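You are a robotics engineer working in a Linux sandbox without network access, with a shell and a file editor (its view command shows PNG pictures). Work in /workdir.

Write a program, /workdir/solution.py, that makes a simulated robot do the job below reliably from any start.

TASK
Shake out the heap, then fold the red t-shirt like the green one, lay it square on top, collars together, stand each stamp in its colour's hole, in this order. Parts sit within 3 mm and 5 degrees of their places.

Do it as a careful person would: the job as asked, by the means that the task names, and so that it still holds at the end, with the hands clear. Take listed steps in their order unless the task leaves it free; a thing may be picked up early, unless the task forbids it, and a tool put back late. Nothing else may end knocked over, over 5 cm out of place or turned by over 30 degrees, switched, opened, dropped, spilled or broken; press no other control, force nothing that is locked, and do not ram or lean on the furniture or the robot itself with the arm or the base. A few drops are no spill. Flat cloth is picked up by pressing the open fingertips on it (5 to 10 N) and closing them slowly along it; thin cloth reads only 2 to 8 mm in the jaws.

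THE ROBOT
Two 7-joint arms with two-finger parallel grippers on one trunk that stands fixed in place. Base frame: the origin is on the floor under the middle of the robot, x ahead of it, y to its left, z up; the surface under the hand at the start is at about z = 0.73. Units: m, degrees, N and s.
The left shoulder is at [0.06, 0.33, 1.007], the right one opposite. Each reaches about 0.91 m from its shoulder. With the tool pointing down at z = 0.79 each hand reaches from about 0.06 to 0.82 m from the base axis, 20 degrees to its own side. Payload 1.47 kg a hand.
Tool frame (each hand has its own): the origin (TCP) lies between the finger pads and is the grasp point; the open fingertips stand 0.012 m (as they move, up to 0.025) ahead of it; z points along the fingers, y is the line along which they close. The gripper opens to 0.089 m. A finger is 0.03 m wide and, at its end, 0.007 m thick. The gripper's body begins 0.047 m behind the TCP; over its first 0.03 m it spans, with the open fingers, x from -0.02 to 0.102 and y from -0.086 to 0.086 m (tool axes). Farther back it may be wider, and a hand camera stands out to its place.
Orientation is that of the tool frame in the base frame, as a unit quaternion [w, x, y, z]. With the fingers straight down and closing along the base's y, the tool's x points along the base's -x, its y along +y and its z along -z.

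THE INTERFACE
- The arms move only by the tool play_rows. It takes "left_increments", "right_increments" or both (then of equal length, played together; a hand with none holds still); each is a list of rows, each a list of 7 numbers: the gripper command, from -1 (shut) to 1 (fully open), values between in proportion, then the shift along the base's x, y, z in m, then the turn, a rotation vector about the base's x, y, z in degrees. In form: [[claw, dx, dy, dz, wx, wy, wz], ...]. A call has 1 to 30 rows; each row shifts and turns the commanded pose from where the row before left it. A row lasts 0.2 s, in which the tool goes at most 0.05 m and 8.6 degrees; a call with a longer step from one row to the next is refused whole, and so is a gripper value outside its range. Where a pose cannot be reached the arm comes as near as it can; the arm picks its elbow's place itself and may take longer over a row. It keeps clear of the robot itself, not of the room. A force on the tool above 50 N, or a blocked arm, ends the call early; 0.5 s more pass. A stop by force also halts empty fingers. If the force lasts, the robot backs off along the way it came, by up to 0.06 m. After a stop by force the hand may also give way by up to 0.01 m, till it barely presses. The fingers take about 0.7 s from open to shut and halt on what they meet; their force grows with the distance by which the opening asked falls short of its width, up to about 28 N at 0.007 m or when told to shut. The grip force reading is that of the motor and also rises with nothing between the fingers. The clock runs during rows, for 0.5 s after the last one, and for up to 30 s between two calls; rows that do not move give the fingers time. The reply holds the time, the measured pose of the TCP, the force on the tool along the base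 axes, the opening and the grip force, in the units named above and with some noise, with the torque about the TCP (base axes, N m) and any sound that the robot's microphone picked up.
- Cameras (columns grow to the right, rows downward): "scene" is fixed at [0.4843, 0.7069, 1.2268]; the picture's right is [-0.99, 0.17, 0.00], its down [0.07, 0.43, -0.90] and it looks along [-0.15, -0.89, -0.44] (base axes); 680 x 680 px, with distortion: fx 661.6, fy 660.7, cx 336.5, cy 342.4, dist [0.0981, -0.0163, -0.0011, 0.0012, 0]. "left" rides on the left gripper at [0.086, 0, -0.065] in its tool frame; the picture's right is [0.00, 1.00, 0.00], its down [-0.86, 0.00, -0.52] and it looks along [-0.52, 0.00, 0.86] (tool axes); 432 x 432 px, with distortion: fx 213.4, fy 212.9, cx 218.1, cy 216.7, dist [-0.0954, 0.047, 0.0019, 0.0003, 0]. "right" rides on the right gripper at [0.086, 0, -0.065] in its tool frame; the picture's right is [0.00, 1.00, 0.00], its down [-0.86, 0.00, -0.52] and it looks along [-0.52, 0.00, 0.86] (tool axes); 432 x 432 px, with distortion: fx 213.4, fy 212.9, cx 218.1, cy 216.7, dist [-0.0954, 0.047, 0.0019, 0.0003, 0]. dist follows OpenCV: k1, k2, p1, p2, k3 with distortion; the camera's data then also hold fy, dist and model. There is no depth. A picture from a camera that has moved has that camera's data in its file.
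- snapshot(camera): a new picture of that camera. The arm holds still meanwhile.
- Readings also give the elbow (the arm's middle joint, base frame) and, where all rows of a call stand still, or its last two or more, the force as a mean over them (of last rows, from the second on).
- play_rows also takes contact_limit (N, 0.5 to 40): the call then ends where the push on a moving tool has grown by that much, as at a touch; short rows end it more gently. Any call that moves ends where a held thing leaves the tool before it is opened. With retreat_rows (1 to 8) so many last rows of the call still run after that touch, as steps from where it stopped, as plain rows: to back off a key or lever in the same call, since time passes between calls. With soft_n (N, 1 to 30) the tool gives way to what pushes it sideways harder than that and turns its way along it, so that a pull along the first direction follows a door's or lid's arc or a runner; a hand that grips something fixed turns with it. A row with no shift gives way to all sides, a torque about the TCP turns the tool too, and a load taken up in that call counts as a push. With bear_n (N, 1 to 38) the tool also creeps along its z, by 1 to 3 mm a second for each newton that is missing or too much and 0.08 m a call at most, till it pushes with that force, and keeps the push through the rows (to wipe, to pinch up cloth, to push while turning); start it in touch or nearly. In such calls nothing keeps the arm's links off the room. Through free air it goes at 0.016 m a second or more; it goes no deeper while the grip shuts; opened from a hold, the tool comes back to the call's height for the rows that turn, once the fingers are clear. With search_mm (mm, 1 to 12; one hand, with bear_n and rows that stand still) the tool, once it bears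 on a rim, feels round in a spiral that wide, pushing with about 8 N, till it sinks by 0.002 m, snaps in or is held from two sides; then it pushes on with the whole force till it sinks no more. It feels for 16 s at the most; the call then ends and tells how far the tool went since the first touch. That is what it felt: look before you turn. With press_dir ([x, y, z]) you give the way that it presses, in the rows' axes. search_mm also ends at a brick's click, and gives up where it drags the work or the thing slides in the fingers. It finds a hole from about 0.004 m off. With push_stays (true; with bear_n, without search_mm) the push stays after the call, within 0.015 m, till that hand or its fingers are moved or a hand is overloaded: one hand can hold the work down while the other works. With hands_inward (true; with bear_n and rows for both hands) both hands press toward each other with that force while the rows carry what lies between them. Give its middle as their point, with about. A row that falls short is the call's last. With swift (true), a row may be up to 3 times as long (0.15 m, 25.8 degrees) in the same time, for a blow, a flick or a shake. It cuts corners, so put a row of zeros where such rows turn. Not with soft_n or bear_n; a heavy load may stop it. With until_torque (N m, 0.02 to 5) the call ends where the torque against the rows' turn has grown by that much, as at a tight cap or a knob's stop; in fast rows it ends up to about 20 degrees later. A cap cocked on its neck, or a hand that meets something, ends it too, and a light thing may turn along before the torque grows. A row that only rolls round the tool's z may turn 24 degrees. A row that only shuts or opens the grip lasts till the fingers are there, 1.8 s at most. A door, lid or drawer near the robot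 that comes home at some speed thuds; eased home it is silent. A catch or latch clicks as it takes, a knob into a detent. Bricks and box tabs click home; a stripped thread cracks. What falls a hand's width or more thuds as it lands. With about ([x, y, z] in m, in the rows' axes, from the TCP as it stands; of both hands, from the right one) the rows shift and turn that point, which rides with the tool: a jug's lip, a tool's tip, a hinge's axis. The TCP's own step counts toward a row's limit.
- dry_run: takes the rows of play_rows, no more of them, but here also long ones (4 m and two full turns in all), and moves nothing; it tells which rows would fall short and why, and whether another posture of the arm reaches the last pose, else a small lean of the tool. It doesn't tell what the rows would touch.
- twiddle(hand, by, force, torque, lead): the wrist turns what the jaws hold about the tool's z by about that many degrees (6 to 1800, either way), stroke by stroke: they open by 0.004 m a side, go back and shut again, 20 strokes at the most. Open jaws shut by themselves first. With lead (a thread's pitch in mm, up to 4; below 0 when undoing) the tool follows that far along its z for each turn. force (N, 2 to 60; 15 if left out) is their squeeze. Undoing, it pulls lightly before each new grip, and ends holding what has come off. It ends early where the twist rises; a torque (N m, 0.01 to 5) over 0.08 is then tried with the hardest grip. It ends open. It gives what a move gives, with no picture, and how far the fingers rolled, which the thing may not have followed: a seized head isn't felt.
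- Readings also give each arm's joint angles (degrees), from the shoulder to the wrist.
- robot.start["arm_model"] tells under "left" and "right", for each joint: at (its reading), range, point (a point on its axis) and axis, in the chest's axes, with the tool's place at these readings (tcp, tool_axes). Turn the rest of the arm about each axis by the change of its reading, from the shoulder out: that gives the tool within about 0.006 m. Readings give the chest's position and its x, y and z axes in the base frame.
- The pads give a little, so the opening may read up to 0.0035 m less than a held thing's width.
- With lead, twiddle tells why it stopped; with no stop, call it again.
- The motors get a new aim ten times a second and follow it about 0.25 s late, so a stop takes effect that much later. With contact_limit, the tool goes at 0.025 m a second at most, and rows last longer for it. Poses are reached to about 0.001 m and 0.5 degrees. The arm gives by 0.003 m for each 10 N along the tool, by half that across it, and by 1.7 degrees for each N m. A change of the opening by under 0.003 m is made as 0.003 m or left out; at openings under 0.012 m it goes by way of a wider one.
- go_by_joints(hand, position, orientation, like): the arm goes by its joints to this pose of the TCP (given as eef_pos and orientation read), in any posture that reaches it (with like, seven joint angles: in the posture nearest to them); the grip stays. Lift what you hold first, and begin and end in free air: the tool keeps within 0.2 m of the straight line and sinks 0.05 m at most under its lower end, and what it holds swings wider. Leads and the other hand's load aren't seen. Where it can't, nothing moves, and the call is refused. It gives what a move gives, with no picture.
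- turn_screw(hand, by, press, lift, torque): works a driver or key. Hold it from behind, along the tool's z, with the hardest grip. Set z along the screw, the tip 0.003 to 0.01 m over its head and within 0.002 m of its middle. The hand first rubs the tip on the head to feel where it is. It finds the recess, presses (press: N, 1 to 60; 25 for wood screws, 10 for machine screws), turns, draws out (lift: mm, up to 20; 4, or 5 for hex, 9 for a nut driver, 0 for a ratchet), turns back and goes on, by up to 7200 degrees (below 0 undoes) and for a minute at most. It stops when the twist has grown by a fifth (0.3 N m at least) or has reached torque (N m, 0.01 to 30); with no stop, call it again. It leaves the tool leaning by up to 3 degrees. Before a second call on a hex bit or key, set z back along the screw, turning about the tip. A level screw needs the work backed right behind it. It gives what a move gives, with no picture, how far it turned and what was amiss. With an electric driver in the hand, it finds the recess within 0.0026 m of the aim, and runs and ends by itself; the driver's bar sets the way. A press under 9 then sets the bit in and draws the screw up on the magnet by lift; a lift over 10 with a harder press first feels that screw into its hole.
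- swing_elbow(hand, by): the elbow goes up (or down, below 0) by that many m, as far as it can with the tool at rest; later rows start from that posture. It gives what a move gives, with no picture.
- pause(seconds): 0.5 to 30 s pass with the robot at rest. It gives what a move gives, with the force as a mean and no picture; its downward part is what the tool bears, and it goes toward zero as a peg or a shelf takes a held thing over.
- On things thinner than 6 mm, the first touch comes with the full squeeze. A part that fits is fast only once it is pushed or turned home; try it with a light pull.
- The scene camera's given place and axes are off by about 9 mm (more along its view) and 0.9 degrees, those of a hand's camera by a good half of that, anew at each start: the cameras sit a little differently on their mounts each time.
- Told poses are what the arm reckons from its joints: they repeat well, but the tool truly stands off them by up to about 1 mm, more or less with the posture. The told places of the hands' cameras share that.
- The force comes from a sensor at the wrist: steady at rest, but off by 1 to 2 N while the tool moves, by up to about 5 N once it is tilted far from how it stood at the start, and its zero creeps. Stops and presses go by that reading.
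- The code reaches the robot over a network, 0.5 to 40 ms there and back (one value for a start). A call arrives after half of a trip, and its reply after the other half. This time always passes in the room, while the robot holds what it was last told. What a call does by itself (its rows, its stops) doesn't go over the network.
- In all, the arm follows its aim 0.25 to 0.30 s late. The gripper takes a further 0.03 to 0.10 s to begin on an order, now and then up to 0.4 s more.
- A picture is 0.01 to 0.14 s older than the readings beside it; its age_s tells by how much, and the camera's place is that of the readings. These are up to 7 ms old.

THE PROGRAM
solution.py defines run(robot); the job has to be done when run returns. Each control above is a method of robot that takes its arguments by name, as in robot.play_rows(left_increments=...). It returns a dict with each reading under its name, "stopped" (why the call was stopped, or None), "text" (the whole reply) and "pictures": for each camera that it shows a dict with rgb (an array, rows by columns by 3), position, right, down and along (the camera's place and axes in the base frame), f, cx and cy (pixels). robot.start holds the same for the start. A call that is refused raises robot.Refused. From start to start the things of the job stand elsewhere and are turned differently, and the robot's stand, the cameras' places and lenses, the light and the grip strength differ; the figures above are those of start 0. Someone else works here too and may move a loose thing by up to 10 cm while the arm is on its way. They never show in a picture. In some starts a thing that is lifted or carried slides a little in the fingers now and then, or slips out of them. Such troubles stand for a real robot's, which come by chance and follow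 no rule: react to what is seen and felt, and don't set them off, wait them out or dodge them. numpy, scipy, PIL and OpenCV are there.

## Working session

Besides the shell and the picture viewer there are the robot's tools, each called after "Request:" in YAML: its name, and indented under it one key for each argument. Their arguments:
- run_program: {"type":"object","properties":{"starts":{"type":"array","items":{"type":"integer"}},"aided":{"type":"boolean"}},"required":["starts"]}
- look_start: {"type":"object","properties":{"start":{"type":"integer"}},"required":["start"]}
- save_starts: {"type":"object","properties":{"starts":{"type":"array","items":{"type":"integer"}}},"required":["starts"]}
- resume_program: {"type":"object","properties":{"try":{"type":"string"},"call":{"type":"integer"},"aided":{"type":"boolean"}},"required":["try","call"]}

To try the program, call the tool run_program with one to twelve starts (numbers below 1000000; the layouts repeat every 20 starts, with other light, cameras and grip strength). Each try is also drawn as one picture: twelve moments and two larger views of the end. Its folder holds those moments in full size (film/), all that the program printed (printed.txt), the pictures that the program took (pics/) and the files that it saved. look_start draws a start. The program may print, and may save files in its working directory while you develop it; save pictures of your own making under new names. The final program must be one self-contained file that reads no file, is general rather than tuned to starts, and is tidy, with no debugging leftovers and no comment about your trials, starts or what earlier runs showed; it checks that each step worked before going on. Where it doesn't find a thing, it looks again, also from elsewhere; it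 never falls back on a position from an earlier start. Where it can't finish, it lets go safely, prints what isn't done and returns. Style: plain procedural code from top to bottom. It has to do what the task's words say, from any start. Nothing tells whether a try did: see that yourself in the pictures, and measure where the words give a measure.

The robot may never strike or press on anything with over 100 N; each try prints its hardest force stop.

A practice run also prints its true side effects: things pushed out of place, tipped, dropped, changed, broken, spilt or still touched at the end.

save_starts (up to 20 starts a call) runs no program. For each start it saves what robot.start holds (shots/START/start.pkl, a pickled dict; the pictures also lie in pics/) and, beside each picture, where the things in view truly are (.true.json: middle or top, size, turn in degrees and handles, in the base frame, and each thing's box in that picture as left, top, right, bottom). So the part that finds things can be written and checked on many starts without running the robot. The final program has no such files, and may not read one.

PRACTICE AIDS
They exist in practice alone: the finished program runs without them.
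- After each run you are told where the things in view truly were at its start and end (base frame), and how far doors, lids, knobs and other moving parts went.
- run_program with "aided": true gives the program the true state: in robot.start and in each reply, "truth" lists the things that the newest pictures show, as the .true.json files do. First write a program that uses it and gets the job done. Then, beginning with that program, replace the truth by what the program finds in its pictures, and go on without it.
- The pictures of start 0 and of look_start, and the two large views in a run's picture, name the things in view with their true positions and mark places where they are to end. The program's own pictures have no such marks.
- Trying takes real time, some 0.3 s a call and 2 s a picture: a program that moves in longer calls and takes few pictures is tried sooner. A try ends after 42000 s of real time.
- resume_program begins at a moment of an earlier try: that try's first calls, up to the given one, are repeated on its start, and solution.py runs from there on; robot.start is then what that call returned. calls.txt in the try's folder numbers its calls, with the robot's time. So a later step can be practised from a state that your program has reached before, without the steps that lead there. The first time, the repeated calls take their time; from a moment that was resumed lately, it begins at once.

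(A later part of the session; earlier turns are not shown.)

```bash
cd /workdir; cat src/e_cloth.py
```

```text
# ---------------------------------------------------------------- handling cloth
#
# A hold is (place, closing direction, route). A route's rows are (x, y, height, turn): where the
# fingertips go after the pinch, how high over the table, and how far the hand has turned by then.

BITE = 0.036
PILE_TILTS = (-14, -7, 0, 7, 14, 24)
P = dict(attempts=20, rounds=12, limit=27000, hard=33000, narrow=0.016, arcs='HL', accept=1)


def fingertips_at(xy, height, yaw, lean, width):
    cos, sin = heading(length(lean))
    return at(xy - 0.024 * sin * unit(lean), TABLE + height + 0.024 * cos + 0.012 * sin, yaw, lean, width)


def cloth_way(hand, hold, yaw, tilt, bed):
    """The states of one hand: high over the cloth, coming down on it, shut on it, and along its route."""
    place, _, route = hold
    ahead = heading(yaw)
    lean = np.clip(1.3 * reach_lean(hand, place, TABLE + 0.08) @ ahead - tilt, -35, 35)
    corner = 0.010 * np.clip(lean / 14, -1, 1)
    states = [fingertips_at(place + corner * ahead, height, yaw, lean * ahead, width)
              for height, width in ((0.13, BITE), (0.09, BITE), (bed + 0.024, BITE), (bed, BITE), (bed + 0.012, 0))]
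    for *xy, height, turn in route:
        ahead = heading(yaw + turn)
        states.append(fingertips_at(xy + corner * ahead, height, yaw + turn, reach_lean(hand, xy, TABLE + height + 0.024) - tilt * ahead, 0))
    return np.array(states)


def cloth_plan(options, bed=0.001, slack=45, tilts=(0,)):
    """Of several options, each {hand: hold}, the plan that suits the arms best; or None.

    The fingers close up to `slack` degrees off the hold's direction, or farther off where nothing else works.
    """
    plans = []
    for holds in options:
        ways, costs = {h: [] for h in holds}, {h: [] for h in holds}
        for h, hold in holds.items():
            for off in np.linspace(-slack, slack, 5):
                for yaw in (hold[1] + off - 90, hold[1] + off + 90):
                    for tilt in tilts:
                        ways[h].append(cloth_way(h, hold, yaw, tilt, bed))
                        costs[h].append(3e-4 * abs(off) + 4e-4 * length(ways[h][-1][2, 4:6]))
        room, plan = best_plan(ways, costs)
        note('option', room, state['worth'], {h: (w[3], j.round()) for h, (w, j) in plan.items()})
        if room > 0:
            plans.append((state['worth'], plan, holds))
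    if not plans and slack < 40:
        return cloth_plan(options, bed, slack + 18, tilts)
    return max(plans, key=lambda entry: entry[0], default=(0, None, None))[1:]


def legs(plan, part, shifts=None):
    """The legs of `go` for a slice of a plan's states."""
    ways = {h: way[part] + (shifts[h] if shifts else 0) for h, (way, _) in plan.items()}
    return [dict(zip(ways, states)) for states in zip(*ways.values())]


def holding(hand):
    return state['aim'][hand][6] < 0.001 < reading(hand, 'width')


def pinch(shirt, plan, holds):
    """Pinches the cloth as planned, if it still lies as it was seen; tells whether all hands hold it."""
    if not begin_plan(plan) or not go(*legs(plan, slice(1, 2)), {'rows': 2}):
        return False
    for hand, (place, _, _) in holds.items():
        places = place + grid((-0.03, -0.03), (0.031, 0.031), 0.005)
        to_cloth, to_print = (length(places[..., None, :] - shirt[part]).min(-1, initial=1) for part in ('cloth', 'print'))
        differ = np.mean((shows(snapshot(hand), places, TABLE + 0.004, 'red') != (to_cloth < CELL)) & (to_print > 0.015))
        note('differ', hand, differ)
        if differ > 0.3:
            return False
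    near, low, raised = legs(plan, slice(2, 5))
    unloaded = {h: reading(h, 'force')[2] for h in plan}
    if not go(near, dict(low, rows=2)):
        return False
    for _ in range(int((min(s[2] for s in low.values()) - TABLE - 0.02) / 0.0015)):
        light = [h for h in plan if reading(h, 'force')[2] < unloaded[h] + 2]
        if light:
            go({h: at(z=state['aim'][h][2] - 0.0015) for h in light})
    shut = {h: at(z=state['aim'][h][2] + 0.002, width=0) for h in plan}
    return go(dict(shut, rows=2), {'rows': 2}, raised) and all(holding(h) for h in plan)


def let_go(strokes):
    """Opens the hands, strokes the pinched edge over by each one's shift and leaves."""
    state['held at'] = state['aim'][min(strokes)][:2]
    go({h: at(width=0.028) for h in strokes}, {'rows': 2}, {h: at(state['aim'][h][:2] + shift) for h, shift in strokes.items()})
    go_home(*strokes)


def give_up_hold():
    """After a failed move: lays down on the free part of the table whatever is still held."""
    held = [h for h in HANDS if holding(h)][:1]
    others = [h for h in HANDS if h not in held]
    go({h: at(width=0.04) for h in others}, {'rows': 2})
    go_home(*others)
    for hand in held:
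        if state['aim'][hand][2] > TABLE + 0.2 or state['aim'][hand][1] < strip_middle()[1] + 0.04:
            free = state['shirt place'] = work_pose()[:2] - 0.08
            for xy, z in ((state['aim'][hand][:2], 1.25), (free, 1.25), (free, TABLE + 0.08)):
                go({hand: at(xy, z, None, reach_lean(hand, xy, z))})
        go({hand: at(width=0.04)}, {'rows': 2})
        go_home(hand)


def across_hands():
    return angle(state['aim']['left'][:2] - state['aim']['right'][:2])


def shake(hands):
    direction = heading(across_hands() - 90 if len(hands) == 2 else 50)
    strokes = [dict({h: at(state['aim'][h][:2] + side * direction) for h in hands}, step=0.14) for side in (0.05, -0.05, 0.05, -0.05, 0)]
    return go(*strokes, {'rows': 10 if len(hands) == 2 else 1}, swift=True)


def handle(shirt, options, goal, hang=0, stretch=0.0, stroke=0.025, **planning):
    """Pinches the shirt and takes it along the best of the options' routes, which leave it near `goal`.

    With `hang`, so many rows of the route come after the shirt is stretched and shaken.
    Tells whether that went well; gives None where the arms can follow none of the routes.
    """
    plan, holds = cloth_plan(options, **planning)
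    if plan is None:
        return None
    done = pinch(shirt, plan, holds)
    if done:
        state['shirt place'] = goal
    done = done and go(*legs(plan, slice(5, -hang or None)))
    if done and stretch:
        go(dict({h: at(state['aim'][h][:2] + side * stretch * heading(across_hands())) for h, side in zip(HANDS, (1, -1))}, step=0.005), contact_limit=2.5)
        note('stretched', length(state['aim']['left'][:2] - state['aim']['right'][:2]))
    if done and hang:
        shifts = {h: np.r_[(state['aim'][h] - way[-hang - 1])[:2], np.zeros(5)] for h, (way, _) in plan.items()}
        done = all(holding(h) for h in plan) and shake(plan) and go(*legs(plan, slice(-hang, None), shifts))
    if not done or not all(holding(h) for h in plan):
        give_up_hold()
        return False
    let_go({h: stroke * unit(route[-1][:2] - route[-2][:2]) for h, (_, _, route) in holds.items()})
    return True


# ---------------------------------------------------------------- spreading the shirt

def inward(shirt, tip):
    """The direction in which the cloth lies from a place on its rim."""
    return unit(shirt['cloth'][length(shirt['cloth'] - tip) < 0.035].mean(0) - tip)


def edge_hold(shirt, tip, route, depth=0.013):
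    """A hold on the rim, whose route is given for the rim's place."""
    way_in = inward(shirt, tip)
    route = np.array(route, float)
    route[:, :2] += depth * heading(angle(way_in) + route[:, 3])
    return tip + depth * way_in, angle(way_in), route


def farthest(shirt, place):
    return shirt['rim'][np.argmax(length(shirt['rim'] - place))]


def nearest(shirt, place):
    return shirt['rim'][np.argmin(length(shirt['rim'] - place))]


def shake_into_rope(shirt, tips):
    """Shakes the shirt by one of some places on its rim and lays it down as a long rope."""
    end = np.array([0.46, work_pose()[1] + 0.32])
    start = end - (0.04, 0.53)
    holds = [edge_hold(shirt, tip, [(*(2 * tip + start) / 3, 0.2, 0), (*start, 0.52, 0), (*(end - (0, 0.05)), 0.05, 0), (*end, 0.02, 0)]) for tip in tips]
    return handle(shirt, [{'left': hold} for hold in holds], end - (0, 0.21), hang=2, bed=0.003, slack=60)


def hang_and_lay(shirt, pairs, hanging, stretch, last, aside=0.0, stroke=0.025):
    """Lifts the shirt by a pair of places (left, right), stretches and shakes it, and draws it out on the table.

    `hanging` is how far it hangs down, and `last` where along the work area's first axis the hands come down.
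    """
    options, work, drop, first = [], work_pose(), hanging + 0.025, last - np.sign(last) * (hanging + 0.04)
    high, start, low, end = placed(work, np.c_[(0.5 * first, first, last - 0.07 * np.sign(last), last), [aside] * 4])
    for left, right in pairs:
        middle, half, line = (left + right) / 2, length(left - right) / 2, angle(left - right)
        turn = wrap(work[2] - line)
        stations = [(middle + (high - middle) * share, 0.06 + (drop - 0.06) * share, turn * share) for share in np.linspace(0, 1, 5)]
        stations += [(start, drop - 0.02, turn), (low, 0.05, turn), (end, 0.010, turn)]
        routes = [[(*(centre + side * half * heading(line + by)), height, by) for centre, height, by in stations] for side in (1, -1)]
        if abs(turn) < 130:
            options.append({h: edge_hold(shirt, tip, route) for h, tip, route in zip(HANDS, (left, right), routes)})
    return handle(shirt, options, work[:2], hang=3, stretch=stretch, stroke=stroke, bed=0.002)


def over_tray(shirt):
    return np.sum(np.abs(local(tray_pose(), shirt['cloth'])).max(1) < 0.15) > 150


def take_off_tray(shirt):
    """Lifts the shirt off the tray by its middle and lays it on the free part of the table."""
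    place, free = shirt['cloth'][np.argmin(length(shirt['cloth'] - shirt['cloth'].mean(0)))], work_pose()[:2] - (0.06, 0.08)
    route = np.array([(*place, 0.2, 0), (*place, 0.42, 0), (*(free - (0, 0.08)), 0.42, 0), (*free, 0.05, 0)])
    return handle(shirt, [{hand: (place, 0, route)} for hand in HANDS], free, bed=0.029, slack=72)


def outermost(shirt, ahead):
    """The two places on the rim that lie farthest to the left and right, `ahead` along the work area's first axis."""
    return [shirt['rim'][np.argmax(local(work_pose(), shirt['rim']) @ (ahead, side))] for side in (1, -1)]


def apex_and_end(shirt):
    """For a shirt that was laid by two far corners: the corner that trailed, and the nearer of the two."""
    ends = outermost(shirt, 0.5)
    apex = shirt['rim'][np.argmin(shirt['rim'] @ heading(angle(ends[0] - ends[1]) - 90))]
    return apex, min(ends, key=lambda end: abs(length(end - apex) - 0.3))


def both_ways(a, b):
    return [(a, b), (b, a)]


def spreading_steps(shirt, history):
    """The steps that may spread the shirt further, the most promising first."""
    area, hems, collar, last = shirt['area'], shirt['hems'], shirt['collar'] is not None, history[-1]
    fresh = {step: step != last and history[-4:].count(step) < 2 for step in ('side', 'hem', 'shoulders')}
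    to_turn_over = len(shirt['print']) > 300 and history[-2:] != ['side'] * 2
    fitting = {'tray': over_tray(shirt),
               'side': (area > 0.115 and collar and 1 in hems or area > 0.09 and shirt['misfit'] < 0.007) and (fresh['side'] or to_turn_over),
               'hem': len(hems) == 2 and (area > 0.11 or last == 'diagonal') and fresh['hem'],
               'shoulders': collar and (area > 0.095 or last == 'diagonal') and fresh['shoulders'],
               'tail': last in ('corner', 'shoulders') and 0.28 < length(np.subtract(*outermost(shirt, -1.25))) < 0.35,
               'corner': last == 'diagonal' and area > 0.045,
               'diagonal': history[-2:] == ['rope'] * 2,
               'rope': True,
               'any rope': True}
    return [step for step, fits in fitting.items() if fits]


def spreading_step(shirt, step):
    """Takes one step; tells whether it went well, or gives None where the arms can't take it."""
    if step == 'tray':
        return take_off_tray(shirt)
    if step == 'side':
        return hang_and_lay(shirt, [[nearest(shirt, placed(shirt['pose'], point)) for point in (HEM, SLEEVE)]], 0.41, 0.012, 0.18, stroke=0.045)
    if step == 'hem':
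        return hang_and_lay(shirt, both_ways(*(nearest(shirt, hem) for hem in shirt['hems'].values())), 0.43, 0.025, -0.175)
    if step == 'shoulders':
        pair = [nearest(shirt, placed(shirt['collar'], SHOULDER * (side, 1))) for side in (1, -1)]
        return hang_and_lay(shirt, both_ways(*pair), 0.40, 0.012, 0.22)
    if step == 'tail':
        return hang_and_lay(shirt, both_ways(*outermost(shirt, -1.25)), 0.44, 0.025, 0.24)
    if step == 'corner':
        return hang_and_lay(shirt, both_ways(*apex_and_end(shirt)), 0.44, 0.04, 0.24)
    tip = farthest(shirt, state.get('held at', shirt['cloth'].mean(0)))
    if step == 'diagonal':
        return hang_and_lay(shirt, [(farthest(shirt, tip), tip)], 0.31, 0.04, 0.135, aside=0.04)
    return shake_into_rope(shirt, [tip] if step == 'rope' else shirt['rim'][::len(shirt['rim']) // 4])


def lies_spread(shirt):
    """Tells whether the shirt lies flat and face down in the work area, with its collar toward the tray.

    Its far edge and sleeve may be turned back a little.
    """
    work, pose = work_pose(), shirt['pose']
    in_place = abs(wrap(pose[2] - work[2] + 183)) < 14 and length(placed(pose, CHEST) - work[:2]) < 0.13
    across, far = local(pose, shirt['rim'])[:, 0], edges(shirt, pose, np.linspace(0.03, 0.21, 4))[1]
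    note('SIDES', across.max(), across.min(), far)
    flat = shirt['misfit'] < 0.007 and across.max() > 0.225 and across.min() < -0.15 and np.abs(far - 0.143).max() < 0.03
    return in_place and flat and len(shirt['print']) < 300


def spread_shirt():
    """Shakes the shirt out till it lies spread; gives it as it lies then, or None."""
    history = ['']
    for attempt in range(P['attempts']):
        shirt = see_shirt()
        if shirt is None or time.time() > state['began'] + P['hard']:
            return None
        survey(shirt)
        note('SHIRT', attempt, history[-1], 'area', shirt['area'], 'print', len(shirt['print']), shirt['pose'], 'misfit', shirt['misfit'], 'hems', list(shirt['hems']), 'collar', shirt['collar'] is not None)
        if history[-1] == 'side' and lies_spread(shirt):
            return shirt
        for step in spreading_steps(shirt, history):
            done = spreading_step(shirt, step)
            note('STEP', step.replace(' ', '_'), done)
            if done is not None:
                history.append(step.split()[-1] if done else 'failed')
                break
    return None


# ---------------------------------------------------------------- folding

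def fold_side(shirt, pose, side, crease):
    """Folds one side, with its sleeve, over onto the back, so far from the middle line."""
    holds = []
    for point, way_in in ((HEM + (0, 0.017), (-1, 0)), (CUFF, (-1, -0.1))):
        way_in = unit(placed(pose, np.multiply(way_in, (side, 1))) - pose[:2])
        place = nearest(shirt, placed(pose, point * (side, 1))) + 0.011 * way_in
        across, up = local(pose, place) * (side, 1)
        radius = 0.9 * (across - crease)
        route = [(*placed(pose, (side * (across - radius + (radius - 0.012) * cos), up)), 0.016 + 0.8 * (radius - 0.02) * sin, 0)
                 for cos, sin in heading(np.array([40, 75, 110, 145, 180]))]
        holds.append((place, angle(way_in), np.array(route)))
    return handle(shirt, [dict(zip(HANDS, holds))], placed(pose, CHEST), slack=30)


def end_of(shirt, toward, inset):
    """The pose of the middle of one end of the narrow shirt, two places to hold as seen from there, and the shirt's length."""
    box, size = box_of(shirt, toward)
    sides = edges(shirt, box, [size[1] / 2 - 0.036])[:, 0]
    end = np.r_[placed(box, ((sides[0] - sides[1]) / 2, size[1] / 2)), box[2]]
    rim, half = local(end, shirt['rim']), max(sides.mean() - 0.014, 0.064)
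    depth = np.mean([rim[np.abs(rim[:, 0] - across) < 0.004, 1].max(initial=-0.03) for across in (half, -half)])
    return end, np.array([(half, depth - inset), (-half, depth - inset)]), size[1]


def end_holds(end, places, stations):
    """The holds that take two places (left, right) on an end, as seen from that end, along some stations.

    A station is (x, y, height, turn) for the middle of that end.
    """
    return {hand: (placed(end, place), end[2], np.array([(*placed((x, y, end[2] + turn), place), height, turn) for x, y, height, turn in stations]))
            for hand, place in zip(HANDS, places)}


def fold_in_half(shirt, toward):
    """Draws the narrow shirt within reach by its shoulders and lays them over onto its hem."""
    end, places, span = end_of(shirt, toward, 0.015)
    draw = max(min(placed(end, (0, -span))[1] - 0.26, end[1] - strip_middle()[1] + 0.04) / 0.94, -0.035)
    arc, stroke = np.random.choice(list(P['arcs'])), np.random.choice([0.025, 0.045])
    draw += 0.03 * (arc == 'L')
    stations = [(*placed(end, (0, up)), height, 0) for up, height in {
        'H': ((draw / 2, 0.07), (draw, 0.12), (draw - 0.086, 0.168), (draw - 0.196, 0.162), (draw - 0.281, 0.10), (draw - 0.331, 0.028)),
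        'L': ((draw / 2, 0.05), (draw, 0.06), (draw - 0.09, 0.08), (draw - 0.2, 0.08), (draw - 0.31, 0.06), (draw - 0.362, 0.028))}[arc]]
    note('HALF', arc, stroke, end, places.ravel(), span, draw)
    return handle(shirt, [end_holds(end, pair, stations) for pair in both_ways(*places)], placed(end, (0, draw - 0.29)), stroke=stroke, slack=16, tilts=PILE_TILTS)


def carry_to_pile(shirt, toward, green):
    """Lifts the folded shirt by its fold and lays it on the green one, its collar first."""
    end, places, _ = end_of(shirt, toward, 0.011)
    pile, half = green['pose'], green['size'][1] / 2
    turn = wrap(pile[2] + 180 - end[2])
    free = np.array([max(placed(pile, (0, half - 0.01))[0], 0.4), max(end[1], strip_middle()[1] + 0.12)])
    stations = [(*(end[:2] + (free - end[:2]) * share), height, turn * by)
                for share, by, height in ((0.1, 0, 0.10), (0.4, 0.3, 0.21), (0.7, 0.65, 0.28), (1, 1, 0.30))]
    stations += [(*placed(pile, (across, half + ahead)), height, turn) for across, ahead, height in
                 ((-0.04, 0.011, 0.30), (-0.012, 0.011, 0.295), (0, 0.011, 0.285), (0, 0.011, 0.265), (0, 0.011, 0.24), (0, 0.011, 0.24),
                  (0, -0.049, 0.195), (0, -0.159, 0.10), (0, 0.002 - 2 * half, 0.045))]
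    return handle(shirt, [end_holds(end, places, stations)], pile[:2], bed=0.004, slack=16, tilts=PILE_TILTS)


def make_fold(shirt, fold, *arguments):
    """Makes a fold, anew where the pinch missed; gives the shirt as it lies then, or None."""
    for _ in range(3):
        before = len(shirt['cloth'])
        done = fold(shirt, *arguments)
        note('STEP', fold.__name__.replace('fold_side', 'fold').replace('fold_in_half', 'half'), done)
        shirt = None if done is None else see_shirt()
        if shirt is None or len(shirt['cloth']) < 0.9 * before:
            return shirt
    return None


def fold_sides(shirt, width):
    """Folds the far side and then the near one onto the back; gives the narrow shirt if it came out straight and so wide, or None."""
    pose, ups = shirt['pose'], np.linspace(0.02, 0.38, 7)
    shirt = make_fold(shirt, fold_side, pose, -1, width / 2)
    if shirt is None:
        return None
    pose, misfit = align(shirt, pose)
    off = edges(shirt, pose, ups)[1] - width / 2
    note('FOLDED', 1, pose, misfit, off)
    if misfit > 0.009 or np.abs(off).max() > 0.018:
        return None
    shirt = make_fold(shirt, fold_side, pose, 1, width / 2 - np.clip(np.median(off), -0.005, 0.005))
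    if shirt is None:
        return None
    off = edges(shirt, pose, ups).sum(0) - width
    note('FOLDED', 2, box_of(shirt, pose[2]), off, len(shirt['print']))
    return shirt if np.abs(off).max() < 0.025 and abs(box_of(shirt, pose[2])[1][1] - NECK[1]) < 0.025 else None


def lies_folded(shirt, toward, green):
    """Tells whether the shirt lies on the table in about the green one's size, with its print up."""
    size = box_of(shirt, toward)[1]
    note('FOLDED', 3, box_of(shirt, toward), len(shirt['print']))
    return np.abs(size - green['size']).max() < 0.03 and len(shirt['print']) > 0.45 * len(green['print']) and not over_tray(shirt)


def untidiness(red, green, pile):
    """How far the red shirt is from lying neatly on the green one, which lies at `pile`; up to 1 is neat."""
    rim = local(pile, red['rim'])
    beyond = np.r_[rim.max(0), -rim.min(0)] - np.tile(green['size'], 2) / 2
    prints = local(pile, red['print'].mean(0)) - local(green['pose'], green['print'].mean(0))
    faults = [np.abs(beyond).max() / 0.016,
              np.abs(red['size'] - green['size'] - 0.009).max() / 0.017,
              abs(wrap(red['pose'][2] - pile[2])) / 4,
              (1 - len(red['cloth']) * CELL ** 2 / red['size'].prod()) / 0.135,
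              abs(local(pile, red['collar'])[0]) / 0.02,
              length(prints) / 0.022,
              (1 - len(red['print']) / len(green['print'])) / 0.4]
    note('LAID', np.round(faults, 2), beyond, red['size'], prints)
    return max(faults)


def lay_on_pile(shirt, toward):
    """Lays the folded shirt on the green one; gives how untidily it lies there, or None if it doesn't."""
    for _ in range(3):
        green = shirt and find_tray() and see_pile('green')
        if not green or not lies_folded(shirt, toward, green):
            return None
        tray = tray_pose()
        note('PILE', green['pose'], green['size'])
        done = carry_to_pile(shirt, toward, green)
        note('STEP', 'pile', done)
        if done is None:
            return None
        if done:
            red = find_tray() and see_pile('red')
            pile = np.r_[placed(tray_pose(), local(tray, green['pose'][:2])), green['pose'][2] + tray_pose()[2] - tray[2]]
            return red and untidiness(red, green, pile)
        shirt = see_shirt()
    return None


def fold_shirt():
    """Spreads and folds the shirt and lays it on the green one, anew till it lies there neatly.

    Gives how untidily it lies there in the end, or None if it doesn't.
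    """
    for patience in range(P['rounds']):
        note('ROUND', patience)
        spread = spread_shirt()
        green = spread and find_tray() and see_pile('green')
        narrow = green and fold_sides(spread, green['size'][0] - P['narrow'])
        folded = narrow and make_fold(narrow, fold_in_half, spread['pose'][2])
        fault = folded and lay_on_pile(folded, spread['pose'][2])
        if fault and fault < P['accept'] + 0.05 * patience or time.time() > state['began'] + P['limit']:
            break
    return fault
```

```bash
cd /workdir; cat src/c_see.py src/d_shirt.py
```

```text
# ---------------------------------------------------------------- seeing

def snapshot(hand):
    picture = dict(state['robot'].snapshot(camera=hand)['pictures'][hand])
    picture['told'] = np.array(picture['position']), np.array([picture['right'], picture['down'], picture['along']])
    picture['white'] = state['white'].get(hand)
    return corrected(picture, state['mount'][hand])


def corrected(picture, mount):
    """The picture with its camera put right by a shift (m) and a turn (rad) in the camera's axes."""
    place, axes = picture['told']
    return dict(picture, place=place + mount[:3] @ axes, axes=Rotation.from_rotvec(mount[3:]).as_matrix() @ axes)


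def project(picture, xy, z):
    """The pixels (column, row) at which places show; far off the picture where they can't."""
    xy = np.asarray(xy, float)
    seen = (np.concatenate([xy, np.broadcast_to(z, xy.shape[:-1])[..., None]], -1) - picture['place']) @ picture['axes'].T
    depth = np.maximum(seen[..., 2], 1e-3)
    x, y = seen[..., 0] / depth, seen[..., 1] / depth
    k1, k2, p1, p2, k3 = picture['dist']
    r2 = x * x + y * y
    gain = 1 + r2 * (k1 + r2 * (k2 + r2 * k3))
    u = picture['cx'] + picture['f'] * (x * gain + 2 * p1 * x * y + p2 * (r2 + 2 * x * x))
    v = picture['cy'] + picture['fy'] * (y * gain + p1 * (r2 + 2 * y * y) + 2 * p2 * x * y)
    return np.where((r2 < 3)[..., None], np.stack([u, v], -1), -1e4)


def unproject(picture, pixels, z):
    """The places at height z that pixels show."""
    lens = np.array([[picture['f'], 0, picture['cx']], [0, picture['fy'], picture['cy']], [0, 0, 1]])
    flat = cv2.undistortPoints(np.asarray(pixels, float).reshape(-1, 1, 2), lens, np.array(picture['dist'], float))[:, 0]
    rays = np.c_[flat, np.ones(len(flat))] @ picture['axes']
    return picture['place'][:2] + rays[:, :2] * (z - picture['place'][2]) / rays[:, 2:]


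def colours_at(picture, xy, z):
    """The colours that a picture shows at a two-dimensional array of places."""
    pixels = project(picture, xy, z).astype(np.float32)
    return cv2.remap(picture['rgb'].astype(np.float32), pixels[..., 0], pixels[..., 1], cv2.INTER_LINEAR)


def grid(low, high, step):
    return np.stack(np.meshgrid(np.arange(low[0], high[0], step), np.arange(low[1], high[1], step), indexing='ij'), -1)


def leanings(rgb, white):
    """How far each colour departs from the table's toward each of the tints."""
    balanced = np.asarray(rgb) / white + 0.01
    return (balanced / balanced.sum(-1, keepdims=True) - WOOD) @ (TINTS - WOOD).T / length(TINTS - WOOD)


def dye(picture, places, z, colour):
    """How strongly (0 to 1) a picture shows a colour at each of the places."""
    toward = leanings(colours_at(picture, places, z), picture['white'])
    own = toward[..., COLOURS.index(colour)]
    return np.clip(own / 0.1 - 0.5, 0, 1) * (own == toward.max(-1))


def shows(picture, places, z, colour):
    return dye(picture, places, z, colour) > 0.55


def patches(mask):
    """The connected parts of a mask, the largest first."""
    count, labels, stats, _ = cv2.connectedComponentsWithStats(mask.astype(np.uint8))
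    return [labels == 1 + k for k in np.argsort(-stats[1:, cv2.CC_STAT_AREA])[:12]]


def ring_scores(picture, around, span, step, blur):
    """For the places near a place: how much whiter it is just outside a ring about them than inside it."""
    reach = step * round(0.025 / step)
    off = (length(grid((-reach, -reach), (reach + step / 2,) * 2, step)) - RING_RADIUS) / blur
    edge = off * np.exp(-off ** 2 / 2) * (off < (reach - RING_RADIUS) / blur)
    edge /= np.where(edge > 0, edge[edge > 0].sum(), -edge[edge < 0].sum())
    places = grid(np.array(around) - span - reach, np.array(around) + span + reach, step)
    view = colours_at(picture, places, STRIP_Z)
    scores = cv2.filter2D(np.sqrt(view.min(-1) / max(np.percentile(view.min(-1), 98), 1)), -1, edge)
    scores[cv2.erode(view.max(-1), np.ones(edge.shape)) == 0] = 0
    inner = slice(len(edge) // 2, -(len(edge) // 2))
    return places[inner, inner], scores[inner, inner]


def ring_near(picture, guess):
    """The middle of the coloured ring that lies on white near a place, or None."""
    places, scores = ring_scores(picture, guess, 0.012, 0.0004, 0.0012)
    weights = np.maximum(scores - 0.85 * scores.max(), 0) + 1e-12
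    middle = np.average(places.reshape(-1, 2), 0, weights.ravel())
    rays = np.array([RING_RADIUS - 0.003, RING_RADIUS + 0.003])[:, None, None] * heading(np.arange(0, 360, 2))
    inside, outside = colours_at(picture, middle + rays, STRIP_Z).min(-1).reshape(2, 18, 10).mean(-1)
    return middle if np.sum(outside > 1.15 * inside + 1) >= 15 else None


def find_rings(picture, around, span):
    """The row of six rings near a place: {colour: middle} and the strip's white, or None."""
    step = 0.002
    places, scores = ring_scores(picture, around, span, step, 0.002)
    peaks = np.argwhere((scores == cv2.dilate(scores, np.ones((11, 11)))) & (scores > 0.05))
    best, row = 0.05, None
    for a in peaks:
        for b in peaks[np.abs(length(peaks - a) * step / (5 * RING_PITCH) - 1) < 0.09]:
            cells = np.linspace(a, b, 6)
            weakest = map_coordinates(scores, cells.T, order=1).min()
            if weakest > best:
                best, row = weakest, places[0, 0] + cells * step
    if row is None or sum(ring_near(picture, middle) is not None for middle in row) < 4:
        return None
    between = (row[1:] + row[:-1])[:, None] / 2 + np.outer((-0.014, 0.014), heading(angle(row[-1] - row[0]) + 90))
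    white = np.median(colours_at(picture, between, STRIP_Z), (0, 1))
    tints = np.median(colours_at(picture, row[:, None] + 0.016 * heading(np.arange(0, 360, 20)), STRIP_Z), 1)
    order = linear_sum_assignment(leanings(tints, white).T[:6], maximize=True)[1]
    return dict(zip(COLOURS, row[order])), white


def look(hand, target, z, distance, turn=0):
    """A picture of a place from above, past the fingers, or None.

    The hand is turned by `turn` from the arm's easiest yaw, as far as the arm allows.
    """
    away = unit(np.asarray(target) - shoulder(hand)[:2])
    sight = np.array([-np.sin(np.radians(15)), 0, np.cos(np.radians(15))])
    ways, costs = [], []
    for extra in (0, -20, 20, -45, 45):
        for lean in (0, -12, 12, 24, 36):
            yaw = angle(away) + 180 + turn + extra
            s = at((0, 0), 0, yaw, lean * away - 15 * heading(yaw), WIDE)
            s[:3] = np.r_[target, z] - frame(s) @ (distance * sight + CAMERA)
            ways.append(s[None])
            costs.append(2e-4 * abs(extra) + 5e-4 * abs(lean))
    room, plan = best_plan({hand: ways}, {hand: costs})
    note('look', hand, target, room, plan[hand][0][0], plan[hand][1].round())
    if room < 0:
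        return None
    picture = snapshot(hand) if begin_plan(plan) and go({hand: at(), 'rows': 2}) else None
    go_home(hand)
    return picture


def strip_middle():
    return np.mean(list(state['rings'].values()), 0)


def tray_pose():
    """The tray's middle, and the direction of its row of holes from purple to red."""
    row = angle(state['rings']['red'] - state['rings']['purple'])
    return np.r_[strip_middle() + 0.117 * heading(row - 90), row]


def find_tray():
    """Looks for the tray's row of rings, from one place after another."""
    targets = [(0.42, -0.22), (0.42, -0.05), (0.60, -0.22), (0.35, -0.30), (0.55, 0.10)]
    for target in ([strip_middle()] if 'rings' in state else []) + targets:
        picture = look('right', target, STRIP_Z, 0.42)
        found = picture and find_rings(picture, target, 0.35)
        if found:
            rings, state['white']['right'] = found
            for colour, guess in rings.items():
                middle = ring_near(picture, guess)
                rings[colour] = guess if middle is None else middle
            state['rings'] = rings
            return dict(picture, white=found[1])
    return None


def beside_tray():
    """The middle of the table's part beyond the tray, where the stamps wait."""
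    return strip_middle() + (0.24, -0.13)


def find_wall():
    """The y at which the table ends on the right."""
    picture = look('right', beside_tray(), TABLE, 0.42)
    if picture is None:
        return state['wall']
    places = grid(beside_tray() - (0.08, 0.45), beside_tray() + (0.08, 0), 0.002)
    view = colours_at(picture, places, TABLE) / picture['white']
    return places[0, np.argmax(np.mean(view[..., 0] > 1.18 * view[..., 2], 0) > 0.5), 1]


def calibrate(hand):
    """Finds how a hand's camera truly sits, from the rings as seen from several sides."""
    sightings = []
    for aside, distance, turn in ((0.02, 0.52, 0), (0, 0.25, -90), (0, 0.25, 90), (0.16, 0.36, -30), (-0.14, 0.36, -30)):
        picture = look(hand, strip_middle() + (0, aside), STRIP_Z, distance, turn if hand == 'right' else -turn)
        found = picture and find_rings(picture, strip_middle(), 0.25)
        if found:
            state['white'][hand] = found[1]
            middles = [ring_near(picture, guess) for guess in found[0].values()]
            sightings += [(picture, k, project(picture, middle, STRIP_Z)) for k, middle in enumerate(middles) if middle is not None]
    if len(sightings) < 20:
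        return False

    def errors(guess):
        off = [project(corrected(picture, guess[:6]), guess[6 + 2 * k:8 + 2 * k], STRIP_Z) - pixel for picture, k, pixel in sightings]
        return np.r_[np.ravel(off), 0.4 * guess[:6] / np.repeat([0.005, 0.008], 3)]

    fit = least_squares(errors, np.r_[state['mount'][hand], np.ravel(list(state['rings'].values()))], x_scale=0.001)
    note('calibrate', hand, len(sightings), fit.x[:6], np.std(fit.fun), fit.x[6:8], fit.x[-2:])
    if np.std(fit.fun) > 0.8:
        return False
    state['mount'][hand] = fit.x[:6]
    state['rings'] = dict(zip(COLOURS, fit.x[6:].reshape(6, 2)))
    return True




# ---------------------------------------------------------------- seeing the shirt

# Half of the spread shirt's outline: across from its middle line, and up from its hem.
HEM, ARMPIT, CUFF_LOW, CUFF, SHOULDER, NECK = np.array([(0.16, 0), (0.158, 0.25), (0.189, 0.241), (0.243, 0.327), (0.135, 0.396), (0.052, 0.438)])
HALF = np.array([(0, 0), HEM, ARMPIT, CUFF_LOW, CUFF, SHOULDER, NECK, (0.03, 0.427), (0, 0.423)])
OUTLINE = np.r_[HALF, HALF[-2:0:-1] * (-1, 1)]
CORNER = np.array([(0.04, 0), HEM, (0.159, 0.15)])
COLLAR = np.r_[[(0.12, 0.404)], OUTLINE[6:11], [(-0.12, 0.404)]]
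CHEST, THROAT, SLEEVE = np.array([(0, 0.22), HALF[-1], (0.19, 0.361)])
CELL = 0.002


def placed(pose, points):
    """Where points of a pattern lie at a pose: (x, y, the direction of the pattern's second axis)."""
    pose, points = np.asarray(pose), np.asarray(points)
    return pose[..., :2] + points[..., :1] * heading(pose[..., 2] - 90) + points[..., 1:] * heading(pose[..., 2])


def local(pose, places):
    """The reverse of `placed`."""
    pose = np.asarray(pose)
    off = places - pose[..., :2]
    return np.stack([(off * heading(pose[..., 2] - 90)).sum(-1), (off * heading(pose[..., 2])).sum(-1)], -1)


def along(corners, step=0.006):
    """Points along a line through some corners."""
    return np.concatenate([np.linspace(a, b, int(length(b - a) / step) + 2)[:-1] for a, b in zip(corners, corners[1:])])


def rim_of(mask):
    """The contour of a mask's largest patch, or None."""
    closed = cv2.morphologyEx(np.uint8(mask), cv2.MORPH_CLOSE, cv2.getStructuringElement(cv2.MORPH_ELLIPSE, (5, 5)))
    return max(cv2.findContours(closed, cv2.RETR_EXTERNAL, cv2.CHAIN_APPROX_NONE)[0], key=cv2.contourArea, default=None)


def garment(picture, around, z, tint):
    """The largest patch of a tint in a picture: the places of its cloth, its rim and its print; or None."""
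    places = grid(np.array(around) - 0.45, np.array(around) + 0.45, CELL)
    view, tinted = colours_at(picture, places, z) / picture['white'], dye(picture, places, z, tint) > 0.3
    depth = np.abs(view[..., 0] - view[..., 1])
    dyed = np.uint8(tinted & (depth > 0.3 * depth[tinted].sum() / max(tinted.sum(), 1)))
    rim = rim_of(dyed)
    if rim is None or cv2.contourArea(rim) * CELL ** 2 < 0.005:
        return None
    inner = cv2.erode(cv2.fillPoly(np.zeros_like(dyed), [cv2.convexHull(rim)], 1), np.ones((3, 3)))
    white = (view[..., 0] < 1.18 * view[..., 2]) & (view.min(-1) > 0.45) & (inner > dyed)
    rim = rim_of(dyed | white)
    cloth = cv2.fillPoly(np.zeros_like(dyed), [rim], 1) > 0
    return {'cloth': places[cloth], 'rim': places[rim[:, 0, 1], rim[:, 0, 0]], 'print': places[white & cloth]}


def work_pose():
    """The free part of the table; the hands work side by side along its second axis."""
    return np.array([0.495, max(strip_middle()[1] + 0.36, 0.23), 70])


def see_shirt():
    """The red shirt as it lies on the table, seen from right above it; or None."""
    for shift in ((0, 0), (0, 0.25), (0, -0.25), (0.2, 0), (-0.2, 0)):
        target = state.get('shirt place', work_pose()[:2]) + shift
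        for _ in range(3):
            picture = look('left' if target[1] > strip_middle()[1] + 0.05 else 'right', target, TABLE, 0.58)
            shirt = picture and garment(picture, target, TABLE + 0.004, 'red')
            if not shirt:
                break
            middle = (shirt['rim'].min(0) + shirt['rim'].max(0)) / 2
            if length(middle - target) < 0.05:
                return shirt
            target = state['shirt place'] = middle
        if shirt:
            return shirt
    return None


def box_of(seen, toward):
    """The pose of a garment's bounding box, with its second axis nearest to a direction, and its size."""
    turn = cv2.minAreaRect(seen['rim'].astype(np.float32))[2]
    turn += 90 * round(wrap(toward - turn) / 90)
    across, up = local((*seen['cloth'].mean(0), turn), seen['cloth']).T
    body = np.abs(up) < 0.33 * np.ptp(up)
    turn -= np.degrees(np.polyfit(up[body], across[body], 1)[0])
    rim = local((0, 0, turn), seen['rim'])
    return np.r_[placed((0, 0, turn), (rim.min(0) + rim.max(0)) / 2), turn], np.ptp(rim, axis=0)


def collar_in(picture, pose, z):
    """The middle of a folded shirt's neck opening, found by the light band between its two dark seams."""
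    step, low = 0.001, np.array([-0.13, 0.0])
    view = np.log(5 + colours_at(picture, placed(pose, grid(low, (0.13, 0.15), step)), z).max(-1))
    relief = np.clip(cv2.GaussianBlur(view, (0, 0), 1.5) - cv2.GaussianBlur(view, (0, 0), 6), -0.03, 0.03)
    middles, arc = grid((-0.06, 0.07), (0.06, 0.125), 0.002).reshape(-1, 1, 2), heading(np.arange(195, 346, 3))
    scores = [sum(weight * map_coordinates(relief, (middles + arc * np.add((half, depth), out) - low).T / step, order=1).mean(0)
                  for out, weight in ((-0.0065, -1), (0, 2), (0.0065, -1)))
              for half in (0.042, 0.046, 0.05) for depth in (0.04, 0.048, 0.056)]
    return placed(pose, middles[np.argmax(np.max(scores, 0)), 0])


def see_pile(tint):
    """The folded shirt that lies uppermost in the tray, with its pose (toward its collar) and its size; or None."""
    for shift in ((0, -0.14), (0.06, -0.10), (-0.06, -0.10)):
        target, z = strip_middle() + shift, TABLE + (0.042 if tint == 'red' else 0.015)
        picture = look('right', target, STRIP_Z, 0.40)
        seen = picture and garment(picture, target, z, tint)
        if seen and len(seen['print']) > 200:
            seen['pose'], seen['size'] = box_of(seen, angle(seen['cloth'].mean(0) - np.median(seen['print'], 0)))
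            seen['collar'] = collar_in(picture, seen['pose'], z)
            return seen
    return None


def edges(shirt, pose, ups):
    """How far a shirt reaches to either side of a pose's second axis, at some places along it."""
    rim = local(pose, shirt['rim'])
    return np.array([[(side * rim[np.abs(rim[:, 1] - up) < 0.004, 0]).max(initial=0) for up in ups] for side in (1, -1)])


def nudged(pose, pivot, span, step, turns):
    """Poses near a pose: a point of the pattern is shifted, and the pattern turned about it."""
    shifts = grid((-span, -span), (span + 1e-6, span + 1e-6), step).reshape(-1, 2)
    poses = np.array([(*(placed(pose, pivot) + shift), pose[2] + turn) for shift in shifts for turn in turns])
    return np.c_[placed(poses, -pivot), poses[:, 2]]


def distance_to(outline):
    """A function that tells how far places lie outside an outline (below 0: inside it)."""
    low = outline.min(0) - 0.1
    inside = np.zeros(grid(low, outline.max(0) + 0.1, CELL).shape[:2], np.uint8)
    cv2.fillPoly(inside, [np.round((outline - low) / CELL)[:, ::-1].astype(np.int32)], 1)
    off = CELL * (cv2.distanceTransform(1 - inside, cv2.DIST_L2, 5) - cv2.distanceTransform(inside, cv2.DIST_L2, 5) + inside)
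    return lambda places: map_coordinates(off, np.moveaxis((places - low) / CELL, -1, 0), order=0, mode='nearest')


def fit_pattern(shirt):
    """The pose at which the spread shirt's outline best follows the rim."""
    outside = distance_to(OUTLINE)

    def scores(poses, blur):
        gaps = outside(local(poses[:, None], shirt['rim'][::5]))
        return (np.exp(-(gaps / blur) ** 2) - np.clip(gaps / 0.03, 0, 1)).sum(1)

    poses = nudged(np.r_[shirt['cloth'].mean(0) - CHEST, 90], CHEST, 0.08, 0.01, range(0, 360, 4))
    poses = np.concatenate([nudged(pose, CHEST, 0.008, 0.002, range(-3, 4)) for pose in poses[np.argsort(-scores(poses, 0.012))[:12]]])
    return poses[np.argmax(scores(poses, 0.006))]


def fit_part(shirt, pose, corners):
    """Fits a stretch of the outline to the rim near where it should be; gives its pose and its misfit."""
    points, outside = along(np.array(corners)), distance_to(shirt['rim'])
    for span, step, turns in ((0.04, 0.004, range(-18, 19, 3)), (0.003, 0.001, range(-2, 3))):
        poses = nudged(pose, points.mean(0), span, step, turns)
        misfits = np.sqrt(np.mean(outside(placed(poses[:, None], points)) ** 2, 1))
        pose = poses[np.argmin(misfits)]
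    return pose, misfits.min()


def align(shirt, pose):
    """The pose that the collar and the first side's hem corner give, and the misfit of these two parts there."""
    corner, throat = placed(fit_part(shirt, pose, CORNER)[0], HEM), placed(fit_part(shirt, pose, COLLAR[:-1])[0], THROAT)
    turn = angle(throat - corner) - np.degrees(np.arcsin(HEM[0] / length(throat - corner)))
    pose = np.r_[placed((*corner, turn), -HEM), turn]
    return pose, np.sqrt(np.mean(distance_to(shirt['rim'])(placed(pose, np.r_[along(CORNER), along(COLLAR[:-1])])) ** 2))


def survey(shirt):
    """Adds to a seen shirt its pose and area, and those of its hem corners and collar that lie clean."""
    pose, area = fit_pattern(shirt), len(shirt['cloth']) * CELL ** 2
    fits = {side: fit_part(shirt, pose, CORNER * (side, 1)) for side in (1, -1)}
    collar, collar_misfit = fit_part(shirt, pose, COLLAR)
    hems = {side: placed(fit, HEM * (side, 1)) for side, (fit, misfit) in fits.items() if misfit < (0.007 if area > 0.11 else 0.0045) and area > 0.07}
    shirt.update(area=area, hems=hems, collar=collar if collar_misfit < 0.007 and area > 0.07 else None)
    shirt['pose'], shirt['misfit'] = align(shirt, pose)
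    return shirt
```

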